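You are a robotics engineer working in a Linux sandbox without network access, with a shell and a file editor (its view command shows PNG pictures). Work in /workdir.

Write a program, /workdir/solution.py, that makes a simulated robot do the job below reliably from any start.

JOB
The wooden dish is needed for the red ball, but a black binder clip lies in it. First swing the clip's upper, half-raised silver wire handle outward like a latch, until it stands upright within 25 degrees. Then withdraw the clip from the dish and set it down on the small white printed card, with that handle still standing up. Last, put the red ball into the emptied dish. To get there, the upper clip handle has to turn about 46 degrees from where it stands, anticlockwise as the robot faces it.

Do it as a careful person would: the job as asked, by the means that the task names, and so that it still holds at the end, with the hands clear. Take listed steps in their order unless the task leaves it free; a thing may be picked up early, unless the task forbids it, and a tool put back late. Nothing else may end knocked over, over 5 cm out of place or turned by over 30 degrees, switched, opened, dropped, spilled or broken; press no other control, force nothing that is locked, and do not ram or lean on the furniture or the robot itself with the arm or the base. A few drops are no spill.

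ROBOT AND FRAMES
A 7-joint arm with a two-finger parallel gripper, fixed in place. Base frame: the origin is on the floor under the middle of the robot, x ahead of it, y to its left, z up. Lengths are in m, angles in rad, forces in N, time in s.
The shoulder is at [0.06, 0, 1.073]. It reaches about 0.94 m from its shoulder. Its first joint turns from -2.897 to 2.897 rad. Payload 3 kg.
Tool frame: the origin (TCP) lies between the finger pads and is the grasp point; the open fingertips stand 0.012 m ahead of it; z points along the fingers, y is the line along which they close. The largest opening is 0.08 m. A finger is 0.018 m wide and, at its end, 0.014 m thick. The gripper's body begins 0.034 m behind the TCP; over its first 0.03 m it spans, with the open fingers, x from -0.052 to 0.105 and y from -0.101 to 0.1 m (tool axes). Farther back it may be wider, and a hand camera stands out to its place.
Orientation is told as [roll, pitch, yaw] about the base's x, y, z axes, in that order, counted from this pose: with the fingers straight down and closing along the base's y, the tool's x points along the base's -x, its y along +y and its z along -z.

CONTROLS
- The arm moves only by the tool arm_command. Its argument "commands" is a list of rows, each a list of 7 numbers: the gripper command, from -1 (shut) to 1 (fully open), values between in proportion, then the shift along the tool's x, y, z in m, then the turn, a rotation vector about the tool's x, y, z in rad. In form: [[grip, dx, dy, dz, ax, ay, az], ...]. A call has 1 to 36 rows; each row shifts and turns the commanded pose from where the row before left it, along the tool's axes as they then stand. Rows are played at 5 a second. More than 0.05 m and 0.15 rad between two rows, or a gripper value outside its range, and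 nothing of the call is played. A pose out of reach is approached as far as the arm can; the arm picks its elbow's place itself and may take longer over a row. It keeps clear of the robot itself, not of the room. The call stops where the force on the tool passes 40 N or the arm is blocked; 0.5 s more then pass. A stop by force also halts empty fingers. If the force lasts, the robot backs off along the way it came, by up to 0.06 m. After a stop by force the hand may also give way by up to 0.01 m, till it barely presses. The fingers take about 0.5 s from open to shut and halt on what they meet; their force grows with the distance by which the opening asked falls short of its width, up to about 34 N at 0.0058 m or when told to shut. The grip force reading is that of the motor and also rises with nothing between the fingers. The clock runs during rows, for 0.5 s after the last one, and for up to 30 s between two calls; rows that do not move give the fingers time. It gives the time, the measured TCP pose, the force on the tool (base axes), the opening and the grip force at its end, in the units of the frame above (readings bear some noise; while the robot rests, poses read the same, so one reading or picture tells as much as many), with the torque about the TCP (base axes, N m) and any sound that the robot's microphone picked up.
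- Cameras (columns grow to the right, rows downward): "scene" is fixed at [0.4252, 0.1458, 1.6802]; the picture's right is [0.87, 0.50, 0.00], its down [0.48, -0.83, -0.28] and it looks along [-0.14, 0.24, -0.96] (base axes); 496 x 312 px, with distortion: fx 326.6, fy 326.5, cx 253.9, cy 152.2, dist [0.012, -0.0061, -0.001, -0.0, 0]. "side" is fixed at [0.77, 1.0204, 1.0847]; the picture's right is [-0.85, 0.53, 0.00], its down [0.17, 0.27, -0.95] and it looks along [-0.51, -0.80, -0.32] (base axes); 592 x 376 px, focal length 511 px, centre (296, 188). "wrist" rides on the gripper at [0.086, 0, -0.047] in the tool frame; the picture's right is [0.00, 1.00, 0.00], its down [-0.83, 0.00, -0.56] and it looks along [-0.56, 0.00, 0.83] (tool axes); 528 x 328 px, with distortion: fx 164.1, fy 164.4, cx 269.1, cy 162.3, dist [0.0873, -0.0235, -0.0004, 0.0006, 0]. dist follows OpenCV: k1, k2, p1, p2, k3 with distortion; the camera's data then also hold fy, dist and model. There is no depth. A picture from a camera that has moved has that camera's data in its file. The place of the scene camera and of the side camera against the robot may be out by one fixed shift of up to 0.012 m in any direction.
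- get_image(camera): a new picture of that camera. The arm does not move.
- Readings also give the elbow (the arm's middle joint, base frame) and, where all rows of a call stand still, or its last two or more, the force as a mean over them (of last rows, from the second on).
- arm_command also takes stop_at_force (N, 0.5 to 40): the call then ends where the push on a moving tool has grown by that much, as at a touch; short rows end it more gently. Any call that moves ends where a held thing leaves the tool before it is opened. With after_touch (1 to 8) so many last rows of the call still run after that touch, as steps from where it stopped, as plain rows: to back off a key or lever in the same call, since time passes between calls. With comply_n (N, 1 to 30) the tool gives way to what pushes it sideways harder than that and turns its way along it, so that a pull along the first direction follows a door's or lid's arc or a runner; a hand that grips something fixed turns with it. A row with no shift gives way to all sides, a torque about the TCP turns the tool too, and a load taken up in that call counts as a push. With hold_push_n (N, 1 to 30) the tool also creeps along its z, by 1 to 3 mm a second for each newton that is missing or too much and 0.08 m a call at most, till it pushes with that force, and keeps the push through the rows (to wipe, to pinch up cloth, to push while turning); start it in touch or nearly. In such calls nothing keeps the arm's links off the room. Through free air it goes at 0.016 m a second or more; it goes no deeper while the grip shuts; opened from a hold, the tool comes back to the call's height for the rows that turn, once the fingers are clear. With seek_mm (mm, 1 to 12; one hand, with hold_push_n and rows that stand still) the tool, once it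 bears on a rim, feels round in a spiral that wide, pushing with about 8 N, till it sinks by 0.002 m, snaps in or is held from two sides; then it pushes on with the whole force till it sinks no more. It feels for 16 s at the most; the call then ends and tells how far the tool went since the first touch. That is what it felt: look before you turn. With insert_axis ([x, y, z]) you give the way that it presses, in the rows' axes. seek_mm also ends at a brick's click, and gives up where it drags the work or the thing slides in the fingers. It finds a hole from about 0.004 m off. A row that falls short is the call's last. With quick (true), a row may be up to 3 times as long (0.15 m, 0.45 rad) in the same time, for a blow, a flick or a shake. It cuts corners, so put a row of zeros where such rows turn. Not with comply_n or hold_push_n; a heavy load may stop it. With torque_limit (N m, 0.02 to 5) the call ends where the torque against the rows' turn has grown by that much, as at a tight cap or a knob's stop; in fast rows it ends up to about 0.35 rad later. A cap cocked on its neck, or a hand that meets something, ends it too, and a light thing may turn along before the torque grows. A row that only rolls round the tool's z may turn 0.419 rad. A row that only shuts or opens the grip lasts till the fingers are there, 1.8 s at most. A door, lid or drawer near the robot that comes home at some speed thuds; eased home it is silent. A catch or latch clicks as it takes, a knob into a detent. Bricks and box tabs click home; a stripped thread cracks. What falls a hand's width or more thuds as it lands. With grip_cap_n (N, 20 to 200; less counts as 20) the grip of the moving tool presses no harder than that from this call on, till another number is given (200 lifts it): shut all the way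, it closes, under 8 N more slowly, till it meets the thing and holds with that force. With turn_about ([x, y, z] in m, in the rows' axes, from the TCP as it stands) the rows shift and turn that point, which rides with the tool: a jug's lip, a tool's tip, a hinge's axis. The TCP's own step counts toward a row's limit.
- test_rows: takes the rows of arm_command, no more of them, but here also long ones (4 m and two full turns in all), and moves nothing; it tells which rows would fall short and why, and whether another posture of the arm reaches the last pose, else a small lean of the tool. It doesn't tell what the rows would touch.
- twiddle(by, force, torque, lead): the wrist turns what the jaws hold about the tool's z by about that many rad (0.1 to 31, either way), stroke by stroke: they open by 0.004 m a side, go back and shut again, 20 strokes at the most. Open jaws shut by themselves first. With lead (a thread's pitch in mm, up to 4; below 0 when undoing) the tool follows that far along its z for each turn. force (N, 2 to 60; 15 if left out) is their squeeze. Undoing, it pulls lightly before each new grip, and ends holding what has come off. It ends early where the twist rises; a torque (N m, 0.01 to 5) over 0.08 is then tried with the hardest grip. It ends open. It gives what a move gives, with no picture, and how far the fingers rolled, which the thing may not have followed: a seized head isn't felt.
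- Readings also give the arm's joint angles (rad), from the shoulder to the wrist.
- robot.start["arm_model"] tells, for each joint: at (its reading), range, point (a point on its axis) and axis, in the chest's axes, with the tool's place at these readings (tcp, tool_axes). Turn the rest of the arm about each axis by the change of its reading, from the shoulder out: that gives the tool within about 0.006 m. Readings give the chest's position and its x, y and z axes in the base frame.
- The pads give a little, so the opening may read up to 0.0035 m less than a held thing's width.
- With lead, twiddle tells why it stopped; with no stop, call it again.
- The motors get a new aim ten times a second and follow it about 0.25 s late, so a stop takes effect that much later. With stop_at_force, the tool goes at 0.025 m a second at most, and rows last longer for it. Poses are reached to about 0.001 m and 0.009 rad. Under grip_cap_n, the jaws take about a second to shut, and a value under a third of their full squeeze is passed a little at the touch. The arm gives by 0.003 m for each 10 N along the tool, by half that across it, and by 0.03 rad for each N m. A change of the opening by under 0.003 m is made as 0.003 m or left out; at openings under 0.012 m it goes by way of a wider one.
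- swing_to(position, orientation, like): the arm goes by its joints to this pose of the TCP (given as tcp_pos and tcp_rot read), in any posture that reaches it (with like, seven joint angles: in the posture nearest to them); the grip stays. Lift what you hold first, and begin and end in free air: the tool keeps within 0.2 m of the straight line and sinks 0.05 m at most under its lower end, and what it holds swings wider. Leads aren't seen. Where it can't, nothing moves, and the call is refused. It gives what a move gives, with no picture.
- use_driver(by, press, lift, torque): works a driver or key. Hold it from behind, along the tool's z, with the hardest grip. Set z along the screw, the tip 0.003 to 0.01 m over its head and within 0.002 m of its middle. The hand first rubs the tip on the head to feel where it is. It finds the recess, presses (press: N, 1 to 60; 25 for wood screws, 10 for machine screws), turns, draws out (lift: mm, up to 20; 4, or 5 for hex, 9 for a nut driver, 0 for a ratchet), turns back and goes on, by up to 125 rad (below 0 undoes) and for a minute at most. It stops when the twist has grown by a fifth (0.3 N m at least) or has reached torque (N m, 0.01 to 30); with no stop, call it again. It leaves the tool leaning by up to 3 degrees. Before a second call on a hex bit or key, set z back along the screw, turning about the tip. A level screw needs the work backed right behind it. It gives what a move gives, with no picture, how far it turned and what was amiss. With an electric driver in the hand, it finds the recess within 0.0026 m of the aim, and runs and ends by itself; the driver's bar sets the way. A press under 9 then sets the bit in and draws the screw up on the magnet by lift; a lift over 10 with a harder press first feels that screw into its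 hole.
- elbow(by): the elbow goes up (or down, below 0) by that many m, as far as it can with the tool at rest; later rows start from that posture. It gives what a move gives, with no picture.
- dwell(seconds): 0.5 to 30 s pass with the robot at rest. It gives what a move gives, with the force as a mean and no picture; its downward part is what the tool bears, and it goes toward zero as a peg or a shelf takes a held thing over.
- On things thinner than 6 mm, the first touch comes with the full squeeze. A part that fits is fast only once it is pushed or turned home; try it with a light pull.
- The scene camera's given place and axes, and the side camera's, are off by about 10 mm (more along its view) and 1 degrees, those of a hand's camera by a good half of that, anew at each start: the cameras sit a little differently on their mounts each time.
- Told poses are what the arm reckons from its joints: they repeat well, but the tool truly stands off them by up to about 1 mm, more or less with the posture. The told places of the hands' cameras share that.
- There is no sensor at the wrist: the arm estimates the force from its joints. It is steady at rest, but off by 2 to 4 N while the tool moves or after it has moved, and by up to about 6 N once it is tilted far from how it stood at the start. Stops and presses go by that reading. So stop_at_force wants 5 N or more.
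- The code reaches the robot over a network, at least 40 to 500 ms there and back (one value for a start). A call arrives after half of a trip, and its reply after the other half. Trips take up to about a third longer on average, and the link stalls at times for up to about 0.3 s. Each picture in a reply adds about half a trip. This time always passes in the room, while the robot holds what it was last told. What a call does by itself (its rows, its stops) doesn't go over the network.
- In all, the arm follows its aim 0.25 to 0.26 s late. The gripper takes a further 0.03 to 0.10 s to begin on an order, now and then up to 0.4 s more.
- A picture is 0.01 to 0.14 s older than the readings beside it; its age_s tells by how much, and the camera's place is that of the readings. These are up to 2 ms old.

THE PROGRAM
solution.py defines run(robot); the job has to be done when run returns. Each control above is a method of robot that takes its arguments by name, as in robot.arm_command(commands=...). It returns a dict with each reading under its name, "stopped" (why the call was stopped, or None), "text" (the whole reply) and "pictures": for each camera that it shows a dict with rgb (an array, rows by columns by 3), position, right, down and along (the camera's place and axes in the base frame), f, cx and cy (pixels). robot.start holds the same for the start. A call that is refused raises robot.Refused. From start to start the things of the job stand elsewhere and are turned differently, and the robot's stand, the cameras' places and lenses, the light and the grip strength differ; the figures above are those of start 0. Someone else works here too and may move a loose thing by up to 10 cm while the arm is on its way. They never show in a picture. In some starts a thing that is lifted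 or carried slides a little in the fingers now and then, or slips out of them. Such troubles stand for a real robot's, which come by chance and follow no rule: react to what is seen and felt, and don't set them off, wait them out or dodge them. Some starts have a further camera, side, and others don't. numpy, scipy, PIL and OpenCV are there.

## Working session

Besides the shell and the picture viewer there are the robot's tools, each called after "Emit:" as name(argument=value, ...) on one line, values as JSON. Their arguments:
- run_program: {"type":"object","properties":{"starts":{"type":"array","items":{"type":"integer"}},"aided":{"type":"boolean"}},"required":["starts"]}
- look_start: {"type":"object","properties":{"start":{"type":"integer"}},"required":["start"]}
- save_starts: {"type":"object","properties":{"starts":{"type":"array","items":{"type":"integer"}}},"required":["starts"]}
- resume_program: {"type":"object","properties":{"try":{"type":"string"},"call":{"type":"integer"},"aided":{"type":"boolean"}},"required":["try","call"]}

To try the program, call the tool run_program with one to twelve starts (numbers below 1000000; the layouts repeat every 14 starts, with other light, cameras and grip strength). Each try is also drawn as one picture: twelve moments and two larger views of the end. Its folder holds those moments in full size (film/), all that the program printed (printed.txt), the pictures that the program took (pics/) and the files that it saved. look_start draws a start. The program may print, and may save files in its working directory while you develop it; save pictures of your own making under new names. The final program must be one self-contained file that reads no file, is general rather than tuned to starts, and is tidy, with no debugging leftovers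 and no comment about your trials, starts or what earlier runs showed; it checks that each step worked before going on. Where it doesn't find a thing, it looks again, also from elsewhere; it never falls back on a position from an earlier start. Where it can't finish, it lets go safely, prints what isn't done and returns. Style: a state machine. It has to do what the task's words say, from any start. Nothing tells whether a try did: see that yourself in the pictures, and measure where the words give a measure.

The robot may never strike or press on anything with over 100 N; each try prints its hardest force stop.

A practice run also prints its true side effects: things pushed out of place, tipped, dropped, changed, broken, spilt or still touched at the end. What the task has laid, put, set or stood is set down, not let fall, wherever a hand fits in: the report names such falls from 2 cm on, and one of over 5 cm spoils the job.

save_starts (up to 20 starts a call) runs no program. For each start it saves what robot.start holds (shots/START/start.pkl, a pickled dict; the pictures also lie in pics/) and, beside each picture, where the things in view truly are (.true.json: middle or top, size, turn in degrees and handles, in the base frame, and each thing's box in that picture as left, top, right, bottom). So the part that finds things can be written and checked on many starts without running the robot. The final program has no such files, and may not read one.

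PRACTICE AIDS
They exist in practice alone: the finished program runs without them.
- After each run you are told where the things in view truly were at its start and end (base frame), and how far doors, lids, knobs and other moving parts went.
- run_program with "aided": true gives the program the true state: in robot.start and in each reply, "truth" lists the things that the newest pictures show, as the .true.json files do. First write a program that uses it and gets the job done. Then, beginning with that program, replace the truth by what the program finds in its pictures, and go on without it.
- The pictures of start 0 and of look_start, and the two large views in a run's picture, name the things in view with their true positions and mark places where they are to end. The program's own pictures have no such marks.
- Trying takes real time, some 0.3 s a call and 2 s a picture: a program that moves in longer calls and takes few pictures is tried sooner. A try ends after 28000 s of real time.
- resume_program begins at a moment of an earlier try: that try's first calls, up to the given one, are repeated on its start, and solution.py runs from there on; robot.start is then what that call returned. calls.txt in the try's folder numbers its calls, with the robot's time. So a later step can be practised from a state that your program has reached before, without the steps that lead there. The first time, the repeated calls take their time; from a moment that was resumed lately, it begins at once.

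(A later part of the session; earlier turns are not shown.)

Emit:
run_program(starts=[1,2,7,8,10,12], aided=true)

```text
start 1: the program ran to its end; ended at 478 s after 270 calls; force stops 0; side effects: none; picture: runs/014_start1/film.png
truly, at the start (base frame, m): upper clip handle middle [0.497, 0.662, 0.771], turned to 44.3 degrees (shut 0.0, open 145.0); binder clip middle [0.481, 0.679, 0.76], turned -135.0 degrees; white card middle [0.541, 0.555, 0.75], turned -52.0 degrees; red ball middle [0.687, 0.24, 0.773], turned -135.0 degrees; wooden dish top [0.495, 0.665, 0.754], turned -135.0 degrees; cardboard chute middle [0.459, 0.381, 0.792], turned -135.0 degrees; computer mouse middle [0.379, 0.223, 0.766], turned -143.0 degrees; left mouse button middle [0.404, 0.212, 0.774], slid to -0.0 (shut 0.0, open 0.001); right mouse button middle [0.383, 0.196, 0.774], slid to -0.0 (shut 0.0, open 0.001); binder clip jaw middle [0.481, 0.679, 0.761], turned to -0.0 degrees (shut 0.0, open 28.0); wooden dish middle [0.495, 0.665, 0.765], turned -135.0 degrees; lower clip handle middle [0.502, 0.657, 0.755], turned to 0.0 degrees (shut 0.0, open 176.0); duct tape roll middle [0.557, 0.3, 0.777], turned -135.0 degrees
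truly, at the end (base frame, m): upper clip handle middle [0.542, 0.558, 0.771], turned to 99.4 degrees (shut 0.0, open 145.0); binder clip middle [0.537, 0.554, 0.757], turned -51.0 degrees; white card middle [0.543, 0.554, 0.75], turned -54.0 degrees; red ball middle [0.687, 0.24, 0.773], turned -135.0 degrees; wooden dish top [0.495, 0.665, 0.754], turned -135.0 degrees; binder clip jaw middle [0.537, 0.554, 0.758], turned to -0.0 degrees (shut 0.0, open 28.0); lower clip handle middle [0.561, 0.573, 0.751], turned to 0.0 degrees (shut 0.0, open 176.0); cardboard chute middle [0.459, 0.381, 0.792], turned -135.0 degrees; wooden dish middle [0.495, 0.665, 0.765], turned -135.0 degrees; lamp shade middle [0.757, 0.721, 1.127], turned to -0.0 degrees (shut 0.0, open -35.0); duct tape roll middle [0.557, 0.3, 0.777], turned -135.0 degrees; cardboard sheet middle [0.605, 0.346, 0.751], turned -137.0 degrees; white power cable middle [0.77, 0.544, 0.753]; three-pin coupler middle [0.795, 0.422, 0.751], turned -95.0 degrees; three-pin plug middle [0.794, 0.41, 0.751], turned -5.0 degrees; white power plug middle [0.812, 0.41, 0.763], turned -170.0 degrees
truly, parts that move: upper clip handle turns from 0 (shut) to 145 (open) degrees: 44.3 at the start, 44.2 to 99.4 on the way, 99.4 at the end; left mouse button slides from 0 (shut) to 1 (open) mm: -0 at the start, -0 to -0 on the way, -0 at the end; right mouse button slides from 0 (shut) to 1 (open) mm: -0 at the start, -0 to -0 on the way, -0 at the end; binder clip jaw turns from 0 (shut) to 28 (open) degrees: -0 at the start, -0 to -0 on the way, -0 at the end; lower clip handle turns from 0 (shut) to 176 (open) degrees: 0 at the start, 0 to 1.7 on the way, 0 at the end; lamp shade turns from 0 (shut) to -35 (open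) degrees: -0 at the start, -0 to -0 on the way, -0 at the end
carry_clip: DROP r=0.080 tilt=102
carry_clip: DROP r=0.079 tilt=102
carry_clip: DROP r=0.090 tilt=1
carry_clip: DROP r=0.091 tilt=2
Not done: putting the ball into the dish

start 2: the program ran to its end; ended at 508 s after 293 calls; force stops 0; side effects: none; picture: runs/014_start2/film.png
truly, at the start (base frame, m): upper clip handle middle [0.427, 0.591, 0.771], turned to 44.3 degrees (shut 0.0, open 145.0); binder clip middle [0.41, 0.608, 0.76], turned -135.0 degrees; white card middle [0.177, 0.29, 0.75], turned -100.0 degrees; red ball middle [0.616, 0.17, 0.773], turned -135.0 degrees; wooden dish top [0.424, 0.594, 0.754], turned -135.0 degrees
truly, at the end (base frame, m): upper clip handle middle [0.179, 0.29, 0.772], turned to 95.0 degrees (shut 0.0, open 145.0); binder clip middle [0.174, 0.284, 0.757], turned -40.0 degrees; white card middle [0.177, 0.289, 0.75], turned -99.0 degrees; red ball middle [0.616, 0.17, 0.773], turned -135.0 degrees; wooden dish top [0.424, 0.594, 0.754], turned -135.0 degrees; binder clip jaw middle [0.174, 0.284, 0.758], turned to -0.0 degrees (shut 0.0, open 28.0); lower clip handle middle [0.194, 0.307, 0.751], turned to 0.0 degrees (shut 0.0, open 176.0); cardboard chute middle [0.388, 0.31, 0.792], turned -135.0 degrees; computer mouse middle [0.308, 0.152, 0.766], turned -143.0 degrees; duct tape roll middle [0.487, 0.229, 0.777], turned -135.0 degrees; cardboard sheet middle [0.534, 0.276, 0.751], turned -137.0 degrees
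truly, parts that move: upper clip handle turns from 0 (shut) to 145 (open) degrees: 44.3 at the start, 44.3 to 95 on the way, 95 at the end; binder clip jaw turns from 0 (shut) to 28 (open) degrees: -0 at the start, -0 to -0 on the way, -0 at the end; lower clip handle turns from 0 (shut) to 176 (open) degrees: 0 at the start, 0 to 0.7 on the way, 0 at the end; left mouse button slides from 0 (shut) to 1 (open) mm: -0 at the start, -0 to -0 on the way, -0 at the end; right mouse button slides from 0 (shut) to 1 (open) mm: -0 at the start, -0 to -0 on the way, -0 at the end; mouse wheel turns from 0 (shut) to 360 (open) degrees: 0 at the start, 0 to 0 on the way, 0 at the end
carry_clip: DROP r=0.081 tilt=1
carry_clip: DROP r=0.018 tilt=103
carry_clip: DROP r=0.082 tilt=103
carry_clip: DROP r=0.071 tilt=2
Not done: putting the ball into the dish

start 7: the program ran to its end; ended at 1164 s after 581 calls; force stops 0; side effects: none; picture: runs/014_start7/film.png
truly, at the start (base frame, m): upper clip handle middle [0.462, 0.627, 0.771], turned to 44.3 degrees (shut 0.0, open 145.0); binder clip middle [0.445, 0.644, 0.76], turned -135.0 degrees; white card middle [0.159, 0.354, 0.75], turned 70.0 degrees; red ball middle [0.652, 0.205, 0.773], turned -135.0 degrees; wooden dish top [0.46, 0.629, 0.754], turned -135.0 degrees
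truly, at the end (base frame, m): upper clip handle middle [0.163, 0.36, 0.772], turned to 93.7 degrees (shut 0.0, open 145.0); binder clip middle [0.155, 0.363, 0.757], turned -109.0 degrees; white card middle [0.159, 0.354, 0.75], turned 70.0 degrees; red ball middle [0.652, 0.205, 0.773], turned -135.0 degrees; wooden dish top [0.461, 0.63, 0.754], turned -134.0 degrees; binder clip jaw middle [0.155, 0.363, 0.758], turned to -0.0 degrees (shut 0.0, open 28.0); lower clip handle middle [0.184, 0.353, 0.751], turned to 0.2 degrees (shut 0.0, open 176.0); computer mouse middle [0.343, 0.188, 0.766], turned -143.0 degrees; cardboard chute middle [0.424, 0.345, 0.792], turned -135.0 degrees; right mouse button middle [0.348, 0.161, 0.774], slid to -0.0 (shut 0.0, open 0.001); left mouse button middle [0.368, 0.176, 0.774], slid to -0.0 (shut 0.0, open 0.001); duct tape roll middle [0.522, 0.264, 0.777], turned -135.0 degrees
truly, parts that move: upper clip handle turns from 0 (shut) to 145 (open) degrees: 44.3 at the start, 44.2 to 93.7 on the way, 93.7 at the end; binder clip jaw turns from 0 (shut) to 28 (open) degrees: -0 at the start, -0 to -0 on the way, -0 at the end; lower clip handle turns from 0 (shut) to 176 (open) degrees: 0 at the start, 0 to 0.5 on the way, 0.2 at the end; left mouse button slides from 0 (shut) to 1 (open) mm: -0 at the start, -0 to -0 on the way, -0 at the end; lamp shade turns from 0 (shut) to -35 (open) degrees: -0 at the start, -0 to -0 on the way, -0 at the end; right mouse button slides from 0 (shut) to 1 (open) mm: -0 at the start, -0 to -0 on the way, -0 at the end; mouse wheel turns from 0 (shut) to 360 (open) degrees: 0 at the start, 0 to 0 on the way, 0 at the end
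carry_clip: DROP r=0.066 tilt=1
carry_clip: DROP r=0.080 tilt=90
carry_clip: DROP r=0.079 tilt=1
carry_clip: DROP r=0.045 tilt=1
seek_clip: the clip is not in sight
inspect_clip: the clip does not lie flat where it should be
inspect_clip: the clip does not lie flat where it should be
pick_clip: the fingers shut to 0.000 m, so they do not hold the clip
Not done: putting the ball into the dish

start 8: the program ran to its end; ended at 639 s after 291 calls; force stops 0; side effects: servo card tipped; binder clip tipped; servo card was pushed out of place; picture: runs/014_start8/film.png
truly, at the start (base frame, m): upper clip handle middle [0.427, 0.662, 0.771], turned to 44.3 degrees (shut 0.0, open 145.0); binder clip middle [0.41, 0.679, 0.76], turned -135.0 degrees; white card middle [0.168, 0.501, 0.75], turned -28.0 degrees; red ball middle [0.616, 0.24, 0.773], turned -135.0 degrees; wooden dish top [0.424, 0.665, 0.754], turned -135.0 degrees; cardboard chute middle [0.388, 0.381, 0.792], turned -135.0 degrees; computer mouse middle [0.308, 0.223, 0.766], turned -143.0 degrees
truly, at the end (base frame, m): upper clip handle middle [0.358, 0.618, 0.784], turned to 89.9 degrees (shut 0.0, open 145.0); binder clip middle [0.359, 0.631, 0.772], turned -140.0 degrees; white card middle [0.363, 0.631, 0.766], turned -139.0 degrees; red ball middle [0.616, 0.24, 0.773], turned -135.0 degrees; wooden dish top [0.424, 0.665, 0.754], turned -135.0 degrees; binder clip jaw middle [0.359, 0.63, 0.773], turned to -0.0 degrees (shut 0.0, open 28.0); wooden dish middle [0.424, 0.665, 0.765], turned -135.0 degrees; cardboard chute middle [0.388, 0.381, 0.792], turned -135.0 degrees; lamp shade middle [0.687, 0.721, 1.127], turned to -0.0 degrees (shut 0.0,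 open -35.0); duct tape roll middle [0.487, 0.3, 0.777], turned -135.0 degrees; cardboard sheet middle [0.534, 0.346, 0.751], turned -137.0 degrees
truly, parts that move: upper clip handle turns from 0 (shut) to 145 (open) degrees: 44.3 at the start, 44.2 to 89.9 on the way, 89.9 at the end; binder clip jaw turns from 0 (shut) to 28 (open) degrees: -0 at the start, -0 to -0 on the way, -0 at the end; lower clip handle turns from 0 (shut) to 176 (open) degrees: 0 at the start, 0 to 11 on the way, 11 at the end; lamp shade turns from 0 (shut) to -35 (open) degrees: -0 at the start, -0 to -0 on the way, -0 at the end; left mouse button slides from 0 (shut) to 1 (open) mm: -0 at the start, -0 to -0 on the way, -0 at the end; right mouse button slides from 0 (shut) to 1 (open) mm: -0 at the start, -0 to -0 on the way, -0 at the end; mouse wheel turns from 0 (shut) to 360 (open) degrees: 0 at the start, 0 to 0 on the way, 0 at the end
carry_clip: DROP r=0.089 tilt=1
carry_clip: DROP r=0.103 tilt=1
carry_clip: DROP r=0.083 tilt=90
carry_clip: DROP r=0.074 tilt=38
pick_clip: the hand cannot get at the clip
pick_clip: the hand cannot get at the clip
pick_clip: the hand cannot get at the clip
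pick_clip: the hand cannot get at the clip
pick_clip: the hand cannot get at the clip
pick_clip: the hand cannot get at the clip
Not done: setting the clip on the card; putting the ball into the dish

start 10: the program ran to its end; ended at 634 s after 347 calls; force stops 0; side effects: none; picture: runs/014_start10/film.png
truly, at the start (base frame, m): upper clip handle middle [0.462, 0.698, 0.771], turned to 44.3 degrees (shut 0.0, open 145.0); white card middle [0.124, 0.472, 0.75], turned 49.0 degrees; red ball middle [0.652, 0.276, 0.773], turned -135.0 degrees; wooden dish top [0.459, 0.7, 0.754], turned -135.0 degrees; monitor power button middle [0.605, 0.088, 0.834], slid to -0.0 (shut 0.0, open 0.002); mouse receiver plug middle [0.548, 0.124, 0.767], turned -67.0 degrees; monitor screen middle [0.731, 0.18, 0.95], turned to -0.0 degrees (shut 0.0, open 16.0); beige computer lid middle [0.595, 0.134, 0.781], turned -157.0 degrees; left mouse button middle [0.368, 0.247, 0.774], slid to -0.0 (shut 0.0, open 0.001); mouse wheel middle [0.359, 0.238, 0.773], turned to 0.0 degrees (shut 0.0, open 360.0); right mouse button middle [0.348, 0.231, 0.774], slid to -0.0 (shut 0.0, open 0.001); green mini computer middle [0.595, 0.134, 0.763], turned -157.0 degrees; computer mouse middle [0.343, 0.259, 0.766], turned -143.0 degrees; duct tape roll middle [0.522, 0.335, 0.777], turned -135.0 degrees; video lead middle [0.676, 0.063, 0.772]; card reader lead middle [0.651, 0.028, 0.763]
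truly, at the end (base frame, m): binder clip middle [0.124, 0.477, 0.757], turned -129.0 degrees; white card middle [0.122, 0.47, 0.75], turned 49.0 degrees; red ball middle [0.652, 0.276, 0.773], turned -135.0 degrees; wooden dish top [0.462, 0.701, 0.754], turned -134.0 degrees; binder clip jaw middle [0.124, 0.477, 0.758], turned to -0.0 degrees (shut 0.0, open 28.0); lower clip handle middle [0.148, 0.458, 0.751], turned to 0.0 degrees (shut 0.0, open 176.0); cardboard chute middle [0.424, 0.416, 0.792], turned -135.0 degrees; computer mouse middle [0.343, 0.259, 0.766], turned -143.0 degrees; right mouse button middle [0.348, 0.231, 0.774], slid to -0.0 (shut 0.0, open 0.001); left mouse button middle [0.368, 0.247, 0.774], slid to -0.0 (shut 0.0, open 0.001)
truly, parts that move: upper clip handle turns from 0 (shut) to 145 (open) degrees: 44.3 at the start, 44.1 to 100.7 on the way, 86.4 at the end; monitor power button slides from 0 (shut) to 2 (open) mm: -0 at the start, -0 to -0 on the way, -0 at the end; monitor screen turns from 0 (shut) to 16 (open) degrees: -0 at the start, -0 to -0 on the way, -0 at the end; left mouse button slides from 0 (shut) to 1 (open) mm: -0 at the start, -0 to -0 on the way, -0 at the end; mouse wheel turns from 0 (shut) to 360 (open) degrees: 0 at the start, 0 to 0 on the way, 0 at the end; right mouse button slides from 0 (shut) to 1 (open) mm: -0 at the start, -0 to -0 on the way, -0 at the end; binder clip jaw turns from 0 (shut) to 28 (open) degrees: -0 at the start, -0 to -0 on the way, -0 at the end; lower clip handle turns from 0 (shut) to 176 (open) degrees: 0 at the start, 0 to 1.5 on the way, 0 at the end
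carry_clip: DROP r=0.071 tilt=1
carry_clip: DROP r=0.061 tilt=1
pick_clip: a move was stopped: stopped in row 3: the held thing left the tool; the commanded pose is now the measured one
carry_clip: DROP r=0.099 tilt=1
carry_clip: DROP r=0.072 tilt=90
Not done: putting the ball into the dish

start 12: the program ran to its end; ended at 688 s after 355 calls; force stops 0; side effects: none; picture: runs/014_start12/film.png
truly, at the start (base frame, m): upper clip handle middle [0.391, 0.627, 0.771], turned to 44.3 degrees (shut 0.0, open 145.0); binder clip middle [0.375, 0.644, 0.76], turned -135.0 degrees; white card middle [0.047, 0.419, 0.75], turned 87.0 degrees; red ball middle [0.581, 0.205, 0.773], turned -135.0 degrees; wooden dish top [0.389, 0.629, 0.754], turned -135.0 degrees
truly, at the end (base frame, m): upper clip handle middle [0.054, 0.419, 0.772], turned to 84.5 degrees (shut 0.0, open 145.0); binder clip middle [0.042, 0.42, 0.757], turned -91.0 degrees; white card middle [0.047, 0.419, 0.75], turned 87.0 degrees; red ball middle [0.581, 0.205, 0.773], turned -135.0 degrees; wooden dish top [0.389, 0.629, 0.754], turned -135.0 degrees; binder clip jaw middle [0.043, 0.42, 0.758], turned to -0.0 degrees (shut 0.0, open 28.0); lower clip handle middle [0.073, 0.419, 0.751], turned to 0.0 degrees (shut 0.0, open 176.0); cardboard chute middle [0.353, 0.345, 0.792], turned -135.0 degrees; computer mouse middle [0.273, 0.188, 0.766], turned -143.0 degrees; right mouse button middle [0.277, 0.161, 0.774], slid to -0.0 (shut 0.0, open 0.001)
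truly, parts that move: upper clip handle turns from 0 (shut) to 145 (open) degrees: 44.3 at the start, 44.3 to 117.1 on the way, 84.5 at the end; lower clip handle turns from 0 (shut) to 176 (open) degrees: 0 at the start, 0 to 2.1 on the way, 0 at the end; binder clip jaw turns from 0 (shut) to 28 (open) degrees: -0 at the start, -0 to -0 on the way, -0 at the end; left mouse button slides from 0 (shut) to 1 (open) mm: -0 at the start, -0 to -0 on the way, -0 at the end; right mouse button slides from 0 (shut) to 1 (open) mm: -0 at the start, -0 to -0 on the way, -0 at the end; lamp shade turns from 0 (shut) to -35 (open) degrees: -0 at the start, -0 to -0 on the way, -0 at the end; mouse wheel turns from 0 (shut) to 360 (open) degrees: 0 at the start, 0 to 0 on the way, 0 at the end
carry_clip: DROP r=0.083 tilt=102
carry_clip: DROP r=0.071 tilt=90
carry_clip: DROP r=0.078 tilt=104
carry_clip: DROP r=0.120 tilt=1
Not done: putting the ball into the dish
```

```bash
cd /workdir && ls && wc -l src/*.py && cat build.sh && cat src/70_job.py
```

```text
build.sh
cal.pkl
dev_tail.py
drop_tail.py
exp.py
exp2.py
lg.sh
lib_head.py
pics
runs
shots
slides.py
sol.py
solution.py
src
src_v1
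src_v2
st.sh
start0
summ.py
t.py
t_ball.py
t_cal.py
t_card.py
t_card2.py
t_card3.py
t_clip.py
t_clip2.py
t_dish.py
t_geo.py
t_hand.py
t_held.py
t_insp.py
t_pinch.py
t_show.py
t_study.py
t_tumble.py
tools.py
  240 src/10_view.py
   76 src/20_dish.py
  238 src/30_clip.py
   85 src/40_card.py
   38 src/50_ball.py
  155 src/60_arm.py
  509 src/70_job.py
 1341 total
cd /workdir; cat src/[0-9]*.py > sol.py
[ "$1" = dev ] && cat sol.py dev_tail.py > solution.py
[ "$1" = final ] && cp sol.py solution.py
python3 -c "import sol"


# ---------------------------------------------------------------- the job

class Job:
    """The state machine. Each state is a method that returns the name of the next one, or raises Trouble."""

    AFTER_TROUBLE = {
        "find_dish": "find_dish", "study_dish": "find_dish",
        "seek_clip": "find_dish", "inspect_clip": "seek_clip",
        "swing_handle": "inspect_clip", "find_card": "find_card",
        "pick_clip": "seek_clip", "carry_clip": "seek_clip", "set_clip_down": "seek_clip",
        "find_ball": "find_ball", "pick_ball": "find_ball", "carry_ball": "find_ball",
        "set_ball_down": "find_ball", "check_ball": "find_ball",
    }
    MOST_VISITS = 12
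    MOST_TROUBLES = 5

    def __init__(self, robot):
        self.robot = robot
        self.arm = Arm(robot)
        self.mount = Mount()
        self.home = self.arm.pose
        self.first_views = {name: View(picture) for name, picture in robot.start["pictures"].items() if name != "wrist"}
        self.table = self.rim = self.clip = self.card = self.ball = self.goal_yaw = None
        self.card_views = []
        self.carried = None
        self.handle_is_up = self.clip_is_placed = self.ball_is_placed = False

    def run(self):
        state, visits, troubles = "find_dish", Counter(), Counter()
        while state != "done" and visits[state] < self.MOST_VISITS and troubles[state] < self.MOST_TROUBLES:
            visits[state] += 1
            try:
                state = getattr(self, state)()
            except (Trouble, self.robot.Refused) as trouble:
                print(f"{state}: {trouble}")
                troubles[state] += 1
                self.let_go()
                if troubles[state] < self.MOST_TROUBLES:
                    state = self.AFTER_TROUBLE[state]
        self.let_go()
        self.withdraw()
        self.report()

    def report(self):
        steps = ((self.handle_is_up, "standing the clip's handle upright"),
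                 (self.clip_is_placed, "setting the clip on the card"),
                 (self.ball_is_placed, "putting the ball into the dish"))
        left = [name for done, name in steps if not done]
        print("Not done: " + "; ".join(left) if left else "Done.")

    # ---- the dish

    def find_dish(self):
        def spot(view):
            heights = np.arange(0.55, 1.0, 0.03) if self.rim is None else [self.rim[2]]
            score, rim = max((spot_dish(view, view.on_plane(view.middle, height), 0.7)
                              for height in heights if height < view.at[2] - 0.1), key=lambda found: found[0])
            return rim if score > 0.55 else None

        def confirm(guess):
            yaw = bearing(guess)
            view = self.look_from(Pose.of(guess - 0.15 * heading(yaw) + 0.23 * UP, yaw))
            score, rim = max((spot_dish(view, guess + rise * UP, 0.2) for rise in np.arange(-0.1, 0.121, 0.01)),
                             key=lambda found: found[0])
            return fit_rim([view], rim, free="height") if score > 0.55 else None

        self.rim = self.search("the dish", spot, confirm)
        self.table = self.rim[2] - RIM_HEIGHT
        return "study_dish"

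    def study_dish(self):
        """Look into the dish from several sides: that gives its place, how the camera sits, and the clip."""
        target, yaw = self.rim - 0.005 * UP, bearing(self.rim)
        views = [self.look_at(target, yaw + rad(way), rad(pitch), rad(lean))
                 for way, pitch, lean in ((90, 20, 15), (0, 0, 15), (-80, 0, 20), (-90, 25, 8))]
        rim = fit_rim(views, self.rim, free="mount")
        if rim is None:
            raise Trouble("the views do not agree on the dish's place")
        self.rim, self.table = rim, rim[2] - RIM_HEIGHT
        clip = find_clip(views, self.on_table(rim, DISH_FLOOR), 0.03, self.expected_handle)
        if not clip.is_sure:
            return "seek_clip"
        self.clip, self.table = clip, clip.hinge[2] - HINGE_HEIGHT - DISH_FLOOR
        return self.next_for_clip()

    # ---- the clip

    @property
    def expected_handle(self):
        return HALF_RAISED if self.clip is None else self.clip.handle

    def next_for_clip(self):
        self.handle_is_up = abs(self.clip.handle - UPRIGHT) < UPRIGHT_PLAY
        self.clip_is_placed = (self.card is not None and not self.in_dish(self.clip.middle)
                               and self.card.margin(self.clip.body) > -0.001)
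        if not self.handle_is_up:
            return "swing_handle"
        if not self.clip_is_placed:
            return "find_card" if self.card is None else "pick_clip"
        return "done" if self.ball_is_placed else "find_ball"

    def seek_clip(self):
        """Look from all round where the clip was last, and then back along its way from the dish."""
        last = self.rim if self.clip is None else self.clip.middle
        for share in (0, 0.5, 1):
            around = last + share * (self.rim - last)
            for _ in range(3):
                target = self.on_table(around, 0.015)
                views = [self.look_at(target, bearing(target) + rad(way - 30 * share), distance=0.16)
                         for way in (150, 75, 0, -70)]
                if self.in_dish(around):
                    rim = fit_rim(views, self.rim)
                    if rim is None or apart(rim, self.rim) > 0.005:
                        return "find_dish"
                clip = find_any_clip(views, self.floor_under(around), 0.13, self.expected_handle)
                if clip.is_sure and apart(clip.middle, around) < 0.025:
                    self.clip = clip
                    return "inspect_clip" if clip.is_flat else "find_card" if self.card is None else "pick_clip"
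                if clip.merit < 0.7:
                    break
                around = clip.middle
        raise Trouble("the clip is not in sight")

    def inspect_clip(self):
        """Two slanting looks from one side show where the flat clip lies and how its handle stands."""
        guess = self.clip
        target = self.on_table(guess.hinge, 0.018)
        pairs = [[guess.yaw + side * way for way in rad([50, 130])] for side in (1, -1)]
        yaws = min((pair for pair in pairs if all(wrist_allows(yaw, target) for yaw in pair)),
                   key=lambda pair: max(self.turn_to(yaw, target) for yaw in pair))
        views = [self.look_at(target, yaw) for yaw in sorted(yaws, key=lambda yaw: self.turn_to(yaw, target))]
        clip = find_clip(views, self.floor_under(guess.middle), 0.018, guess.handle)
        if not clip.is_sure:
            raise Trouble("the clip does not lie flat where it should be")
        self.clip = clip
        if abs(wrap(clip.yaw - guess.yaw)) > rad(25):
            return "inspect_clip"
        if self.card is not None and not self.in_dish(target):
            self.card = self.card_beside_clip(views, 0.22)
        return self.next_for_clip()

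    def pinch_poses(self, at, closing, leans):
        """Poses at this point with the fingers closing that way, the plainest first.

        A roll toward the robot adds reach, and a hand drawn back a little keeps its fingertips off floor and rim."""
        yaw = azimuth(closing) - np.pi / 2
        along = heading(yaw)
        roll_axis = along * np.sign(along @ lean_toward(bearing(at) + np.pi, 1))
        for back, flip, roll, lean in product((0, 0.004, 0.008), (0, np.pi), rad([0, 5, 9, 12]), leans):
            pose = Pose.of(at, yaw + flip, roll * roll_axis).turned(lean_toward(yaw, lean), at)
            yield pose.turned(np.arcsin(closing[2]) * along, at).backed(back)

    def pinch_clip(self, pose, width):
        self.arm.open_to(width + PINCH_PLAY)
        seen = refine_clip([self.look_from(pose.backed(0.05))], self.clip, [0.002, 0.002, 0, 0.03, 0, 0, 0])
        if seen.support["body"] < 0.25 or seen.merit < 0.75 or apart(seen.hinge, self.clip.hinge) > 0.003:
            raise Trouble("the clip is no longer where it was")
        self.arm.move(pose, stride=0.005, force=12)
        self.arm.shut_on(width, "the clip")

    def swing_handle(self):
        """Pinch the loop across its width and turn the hand about the clip's hinge."""
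        clip = self.clip
        swing = UPRIGHT + SWING_EXTRA * np.sign(UPRIGHT - clip.handle) - clip.handle

        def stroke(pinch):
            return [pinch.turned(lean_toward(clip.yaw, -angle), clip.hinge) for angle in np.linspace(0, swing, 12)]
        loop, closing, width = next(clip.holds())
        poses = self.choose("the handle", map(stroke, self.pinch_poses(loop, closing, swing - rad([9, 4, 16, 25]))))
        self.pinch_clip(poses[0], width)
        self.arm.move(*poses[1:], force=18)
        self.clip = clip.with_handle(clip.handle + swing)
        self.release(PINCH_OPENING)
        return "inspect_clip"

    def clip_pinches(self):
        """Poses that take the clip and meet nothing else on the way, each with the width that it pinches."""
        leans = rad([0, 12, -12] if self.clip.is_flat else [0, 12, -12, 24, -24, 36, -36])
        for at, closing, width in self.clip.holds():
            opening = width + PINCH_PLAY
            for pose in self.pinch_poses(at, closing, leans) if abs(closing[2]) < 0.6 else ():
                points = pose.local(self.clip.points)
                if self.is_clear(pose, opening) and not hand_meets(points, opening, width + 0.006):
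                    yield pose, width

    def tilt_left(self, hand):
        """How far the clip still tilts when this hand sets it down as level as the table lets it."""
        for tilt in rad([0, 20, 35, 50, 70, 90, 110]):
            if self.is_over_table(self.clip.hand_for(hand, self.table * UP, 0, tilt), PINCH_OPENING, 0.015):
                return tilt
        return np.pi

    def pick_clip(self):
        """Lift the clip by its upper handle or, if it has tumbled, with the pinch that lets the hand right it best."""
        pinches = sorted(self.clip_pinches(), key=lambda pinch: max(self.tilt_left(pinch[0]), rad(35)))
        pose, width = next((pinch for pinch in pinches if self.arm.reaches([pinch[0]])), (None, None))
        if pose is None:
            raise Trouble("the hand cannot get at the clip")
        self.pinch_clip(pose, width)
        self.carried, self.clip_is_placed = "clip", False
        self.carry_clip_to(self.arm.pose.shifted((self.table + CLIP_CARRY - self.clip.lowest) * UP), force=15)
        self.look_at_held_clip()
        return "carry_clip"

    def carry_clip(self):
        """Bring the clip over the card, and see that the card is still there."""
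        tilt = self.tilt_left(self.arm.pose)
        yaws = sorted(self.card.yaw + rad(np.arange(0, 360, 15)), key=lambda yaw: self.awkwardness(yaw, tilt))
        ways = ([self.over_card(yaw, CLIP_CARRY, np.pi), self.over_card(yaw, 0, tilt)] for yaw in yaws)
        over, _ = self.choose("the card", ways)
        self.carry_clip_to(over)
        self.goal_yaw = self.clip.yaw
        self.look_at_held_clip()
        for view in self.looks_while_carrying(self.carry_clip_to):
            card = self.card_beside_clip([view], 0.4)
            if card is not None:
                is_there, self.card = card is self.card, card
                return "set_clip_down" if is_there else "carry_clip"
        self.card = None
        raise Trouble("the card is no longer in sight")

    def set_clip_down(self):
        """Level the clip as far as the hand can; what tilt is left, it settles by itself."""
        yaw, tilt = self.goal_yaw, self.tilt_left(self.arm.pose)
        self.carry_clip_to(self.over_card(yaw, CLIP_CARRY, tilt))
        self.carry_clip_to(self.over_card(yaw, 0.018, tilt), force=12)
        self.look_at_held_clip()
        self.lower(self.over_card(yaw, 0, tilt))
        self.release(self.arm.held_width + PINCH_PLAY)
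        return "inspect_clip" if self.clip.is_flat else "seek_clip"

    def over_card(self, yaw, height, tilt):
        """The hand's pose that holds the clip at this yaw, so high over the card, and with at most this tilt."""
        place = self.on_table(self.card.middle, height) + HINGE_PAST_MIDDLE * heading(yaw)
        return self.clip.hand_for(self.arm.pose, place, yaw, tilt)

    def awkwardness(self, yaw, tilt):
        """Lowest where the clip lies along the card, the hand hangs over bare table, and little turning is needed."""
        hand = self.over_card(yaw, 0, tilt)
        crowding = clutter(self.card_views, self.card, hand.points(HAND_SHADOW))
        return abs(np.sin(yaw - self.card.yaw)) + 6 * crowding + 0.1 * abs(hand.yaw - self.arm.pose.yaw)

    def carry_clip_to(self, pose, force=None):
        before = self.arm.pose
        try:
            self.arm.move(pose, stride=CARRY_STRIDE, force=force)
        finally:
            self.clip = self.clip.carried(before, self.arm.pose)
        self.check_grip()

    def look_at_held_clip(self):
        self.clip = held_clip(self.wrist_view(), self.clip, self.arm.pose)

    # ---- the card

    def find_card(self):
        def spot(view):
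            score, card = spot_card(view, self.on_table(self.rim), 0.6)
            return card.middle if score > 0.6 else None

        def confirm(guess):
            views, sightings = [], []
            for way in rad([-60, 30, 120, -15]):
                views.append(self.look_at(self.on_table(guess), bearing(guess) + way, distance=0.19))
                views[-1].cover(self.clip.body)
                score, card = spot_card(views[-1], self.on_table(guess), 0.14)
                if score > 0.42:
                    if any(apart(card.middle, place) < 0.006 and score + other > 1.05 for other, place in sightings):
                        self.card_views = views
                        return card
                    sightings.append((score, card.middle))
                    guess = card.middle if score > 0.6 else guess
            return None

        self.card = self.search("the card", spot, confirm, None if self.card is None else self.card.middle)
        return "pick_clip"

    def card_beside_clip(self, views, least):
        """With the clip on or over it: the card as known if it still shows there, else where it shows, else None."""
        for view in views:
            view.cover(self.clip.body)
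        here = max(spot_card(view, self.card.middle, 0.003, [self.card.yaw])[0] for view in views)
        score, card = max((spot_card(view, self.card.middle, 0.14) for view in views), key=lambda found: found[0])
        if score > max(0.48, here + 0.1):
            return card
        return self.card if here > least else None

    # ---- the ball

    def ball_yaws(self, ball):
        """The hand comes from the dish's side, with its camera toward the dish if the wrist allows that."""
        yaw = azimuth(ball - self.rim) if apart(ball, self.rim) > 0.2 else bearing(ball)
        return [yaw + way for way in rad([0, 20, -20, 40, -40, 60, -60]) if wrist_allows(yaw + way, ball)]

    def ball_near(self, view, place, reach):
        balls = [ball for score, ball in spot_balls(view, self.table) if score > 0.35 and apart(ball, place) < reach]
        return balls[0] if balls else None

    def find_ball(self):
        def spot(view):
            return self.ball_near(view, SHOULDER, 0.9)

        def confirm(guess):
            yaw = self.ball_yaws(guess)[0]
            stand = Pose.of(self.on_table(guess, 0.15) - 0.05 * heading(yaw), yaw)
            self.travel(stand.shifted(-0.06 * heading(yaw)))
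            self.arm.move(stand, force=15)
            return self.ball_near(self.wrist_view(), guess, 0.25)

        self.ball_is_placed = False
        self.arm.open_to(FULL_OPENING)
        self.ball = self.search("the ball", spot, confirm, self.ball)
        return "check_ball" if self.in_dish(self.ball) else "pick_ball"

    def pick_ball(self):
        self.arm.open_to(BALL_OPENING)
        for _ in range(3):
            at, away = self.on_table(self.ball, BALL_GRASP), bearing(self.ball)
            grasp, = self.choose("the ball", ([Pose.of(at, yaw, lean_toward(away, -lean))]
                                              for lean in rad([0, 8, 15]) for yaw in self.ball_yaws(at)), BALL_OPENING)
            self.arm.move(grasp.at_height(self.table + 0.09), force=15)
            aim, self.ball = self.ball, self.ball_near(self.wrist_view(), self.ball, 0.13)
            if self.ball is None:
                raise Trouble("the ball is no longer where it was")
            if apart(self.ball, aim) < 0.008:
                break
        else:
            raise Trouble("the ball does not lie still")
        grasp = grasp.shifted(level(self.ball - aim))
        self.arm.move(grasp.shifted(0.04 * UP), grasp, stride=0.005, force=12)
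        self.arm.shut_on(BALL_WIDTH, "the ball")
        self.carried = "ball"
        self.carry_ball_through(grasp.at_height(self.table + BALL_CARRY), force=15)
        return "carry_ball"

    def ball_rest(self):
        """The hand's pose with the ball on the middle of the dish's floor."""
        at, away = self.on_table(self.rim, DISH_FLOOR + BALL_RADIUS + 0.001), bearing(self.rim)
        return self.choose("the dish", ([Pose.of(at, away, lean_toward(away, -lean))] for lean in rad([0, 8, 15, 20])))[0]

    def carry_ball(self):
        """Bring the ball low over the table to the dish, rising where it passes the clip."""
        over = self.ball_rest().at_height(self.table + BALL_CARRY)
        way = self.arm.pose.at_height(over.at[2]).steps_to(over, 0.8 * CARRY_STRIDE, 0.1)
        self.carry_ball_through(*(step.shifted(0.02 * ramp(apart(step.at, self.clip.hinge), 0.085, 0.05) * UP)
                                  for step in way))
        for view in self.looks_while_carrying(self.carry_ball_through):
            view.cover(self.arm.pose.points(corners(*[(-BALL_RADIUS, BALL_RADIUS)] * 3)))
            rim = fit_rim([view], self.rim)
            if rim is not None:
                shift, self.rim = apart(rim, self.rim), rim
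                return "set_ball_down" if shift < 0.01 else "carry_ball"
        raise Trouble("the dish is no longer in sight")

    def carry_ball_through(self, *poses, force=None):
        try:
            self.arm.move(*poses, stride=CARRY_STRIDE, force=force)
        finally:
            self.ball = self.on_table(self.arm.pose.at, BALL_RADIUS)
        self.check_grip()

    def set_ball_down(self):
        rest = self.ball_rest()
        self.carry_ball_through(rest.shifted(0.035 * UP), rest.shifted(0.015 * UP), force=12)
        self.lower(rest)
        self.release(BALL_RELEASE)
        return "check_ball"

    def check_ball(self):
        for way in rad([0, 70]):
            view = self.look_at(self.rim, bearing(self.rim) + way, rad(20))
            rim = fit_rim([view], self.rim)
            if rim is not None and self.ball_near(view, rim, DISH_RADIUS - 0.012) is not None:
                self.rim, self.ball_is_placed = rim, True
                return "inspect_clip"
        raise Trouble("the ball is not seen in the dish")

    # ---- shared by the states

    def on_table(self, point, height=0.0):
        return np.array([*point[:2], self.table + height])

    def in_dish(self, point):
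        return apart(point, self.rim) < DISH_RADIUS

    def turn_to(self, yaw, point):
        return abs(Pose.of(point, yaw).yaw - self.arm.pose.yaw)

    def floor_under(self, point):
        return self.on_table(point, DISH_FLOOR * self.in_dish(point))

    def is_over_table(self, pose, opening, room=0.006):
        """Whether the gripper's body has so much room over the table, and the fingertips keep off the floor."""
        return (pose.lowest(HAND_BODY) > self.table + room
                and pose.lowest(finger_boxes(opening)) > self.floor_under(pose.at)[2] + 0.0015)

    def is_clear(self, pose, opening):
        return self.is_over_table(pose, opening) and not hand_meets(pose.local(self.rim + RIM_TOP), opening)

    def choose(self, name, options, opening=PINCH_OPENING):
        """The first list of poses that the hand can take."""
        for poses in options:
            if all(self.is_clear(pose, opening) for pose in poses) and self.arm.reaches(poses):
                return poses
        raise Trouble(f"{name} is out of reach")

    def travel(self, goal):
        """Go there with the empty hand, keeping above the things on the table."""
        here = self.arm.pose
        floor = min(here.at[2], goal.at[2]) if self.table is None else self.table + TRAVEL_HEIGHT
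        way = [pose.at_height(floor) for pose in (here, goal) if pose.at[2] < floor - 0.002]
        self.arm.move(*way, goal)

    def wrist_view(self):
        return View(self.robot.get_image(camera="wrist")["pictures"]["wrist"], self.mount, self.arm.reading)

    def fixed_views(self):
        return (View(self.robot.get_image(camera=name)["pictures"][name]) for name in self.first_views)

    def look_from(self, pose):
        self.travel(pose)
        return self.wrist_view()

    def look_at(self, target, yaw, pitch=0.0, lean=0.0, distance=0.15):
        """A picture with the target in its middle; the hand leans farther toward the robot where reach needs it."""
        def stand(extra):
            axes = Pose.of(target, yaw, lean_toward(yaw, pitch) + lean_toward(bearing(target), -lean - extra)).axes
            sight, at = axes @ CAMERA_ALONG, target - axes @ CAMERA_AT
            return [Pose(at - sight * max(distance, (at[2] - self.table - TRAVEL_HEIGHT) / sight[2]), axes)]
        self.arm.open_to(max(self.arm.gap, PINCH_OPENING))
        return self.look_from(*self.choose("a place to look from", map(stand, rad([0, 8, 16, 26]))))

    def outlooks(self):
        """Pictures of the whole table, with the hand in ever new places."""
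        yield from self.first_views.values()
        yield from self.fixed_views()
        for way in rad([0, -25, 25, -50]):
            yaw = bearing(self.home.at if self.rim is None else self.rim) + way
            stand = Pose.of([*(SHOULDER + 0.4 * heading(yaw))[:2], self.home.at[2]], yaw)
            if self.arm.reaches([stand]):
                yield self.look_from(stand)
                yield from self.fixed_views()

    def looks_while_carrying(self, carry_to):
        """Pictures of what lies round the hand, which turns on the spot between them."""
        yield self.wrist_view()
        here = self.arm.pose
        for way in rad([70, -70, 140, -140]):
            turned = Pose.of(here.at, here.yaw + way, here.lean)
            if self.arm.reaches([turned]):
                carry_to(turned)
                yield self.wrist_view()

    def search(self, name, spot, confirm, last_place=None):
        """Take guesses from the outlooks until a close look confirms one."""
        for guess in chain([last_place], map(spot, self.outlooks())):
            if guess is not None and 0.25 < apart(guess, SHOULDER) < 0.95:
                found = confirm(guess)
                if found is not None:
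                    return found
        raise Trouble(f"{name} is not in sight")

    def check_grip(self):
        if self.arm.gap < 0.4 * self.arm.held_width:
            raise Trouble(f"the {self.carried} has slipped out of the fingers")

    def lower(self, goal):
        """Go down until the held thing rests, or to the goal."""
        before = self.arm.pose
        self.arm.feel_to(goal, stride=0.0015, force=6)
        if self.carried == "clip":
            self.clip = self.clip.carried(before, self.arm.pose)

    def release(self, opening):
        self.arm.open_to(opening)
        self.carried = None
        self.arm.move(self.arm.pose.shifted(0.04 * UP), stride=0.005, force=15)

    def let_go(self):
        """Set down what the hand still carries, open it and lift it clear."""
        if self.table is None:
            return
        try:
            if self.carried and self.arm.gap > 0.005:
                self.lower(self.arm.pose.at_height(self.table + BALL_RADIUS))
            elif self.carried:
                self.arm.wait(2.0)
            self.carried = None
            if self.arm.grip < 0:
                self.arm.open_to(max(PINCH_OPENING, self.arm.gap + 0.008))
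            if self.arm.pose.at[2] < self.table + TRAVEL_HEIGHT:
                self.arm.feel_to(self.arm.pose.at_height(self.table + TRAVEL_HEIGHT), stride=0.01)
        except self.robot.Refused as refusal:
            print(f"could not let go: {refusal}")

    def withdraw(self):
        """Raise the hand well clear of everything."""
        here = self.arm.pose
        inward = -0.05 * heading(bearing(here.at)) * (apart(here.at, SHOULDER) > 0.55)
        try:
            self.arm.feel_to(here.at_height(max(here.at[2], self.home.at[2])).shifted(inward))
        except self.robot.Refused as refusal:
            print(f"could not withdraw: {refusal}")


def run(robot):
    Job(robot).run()
```

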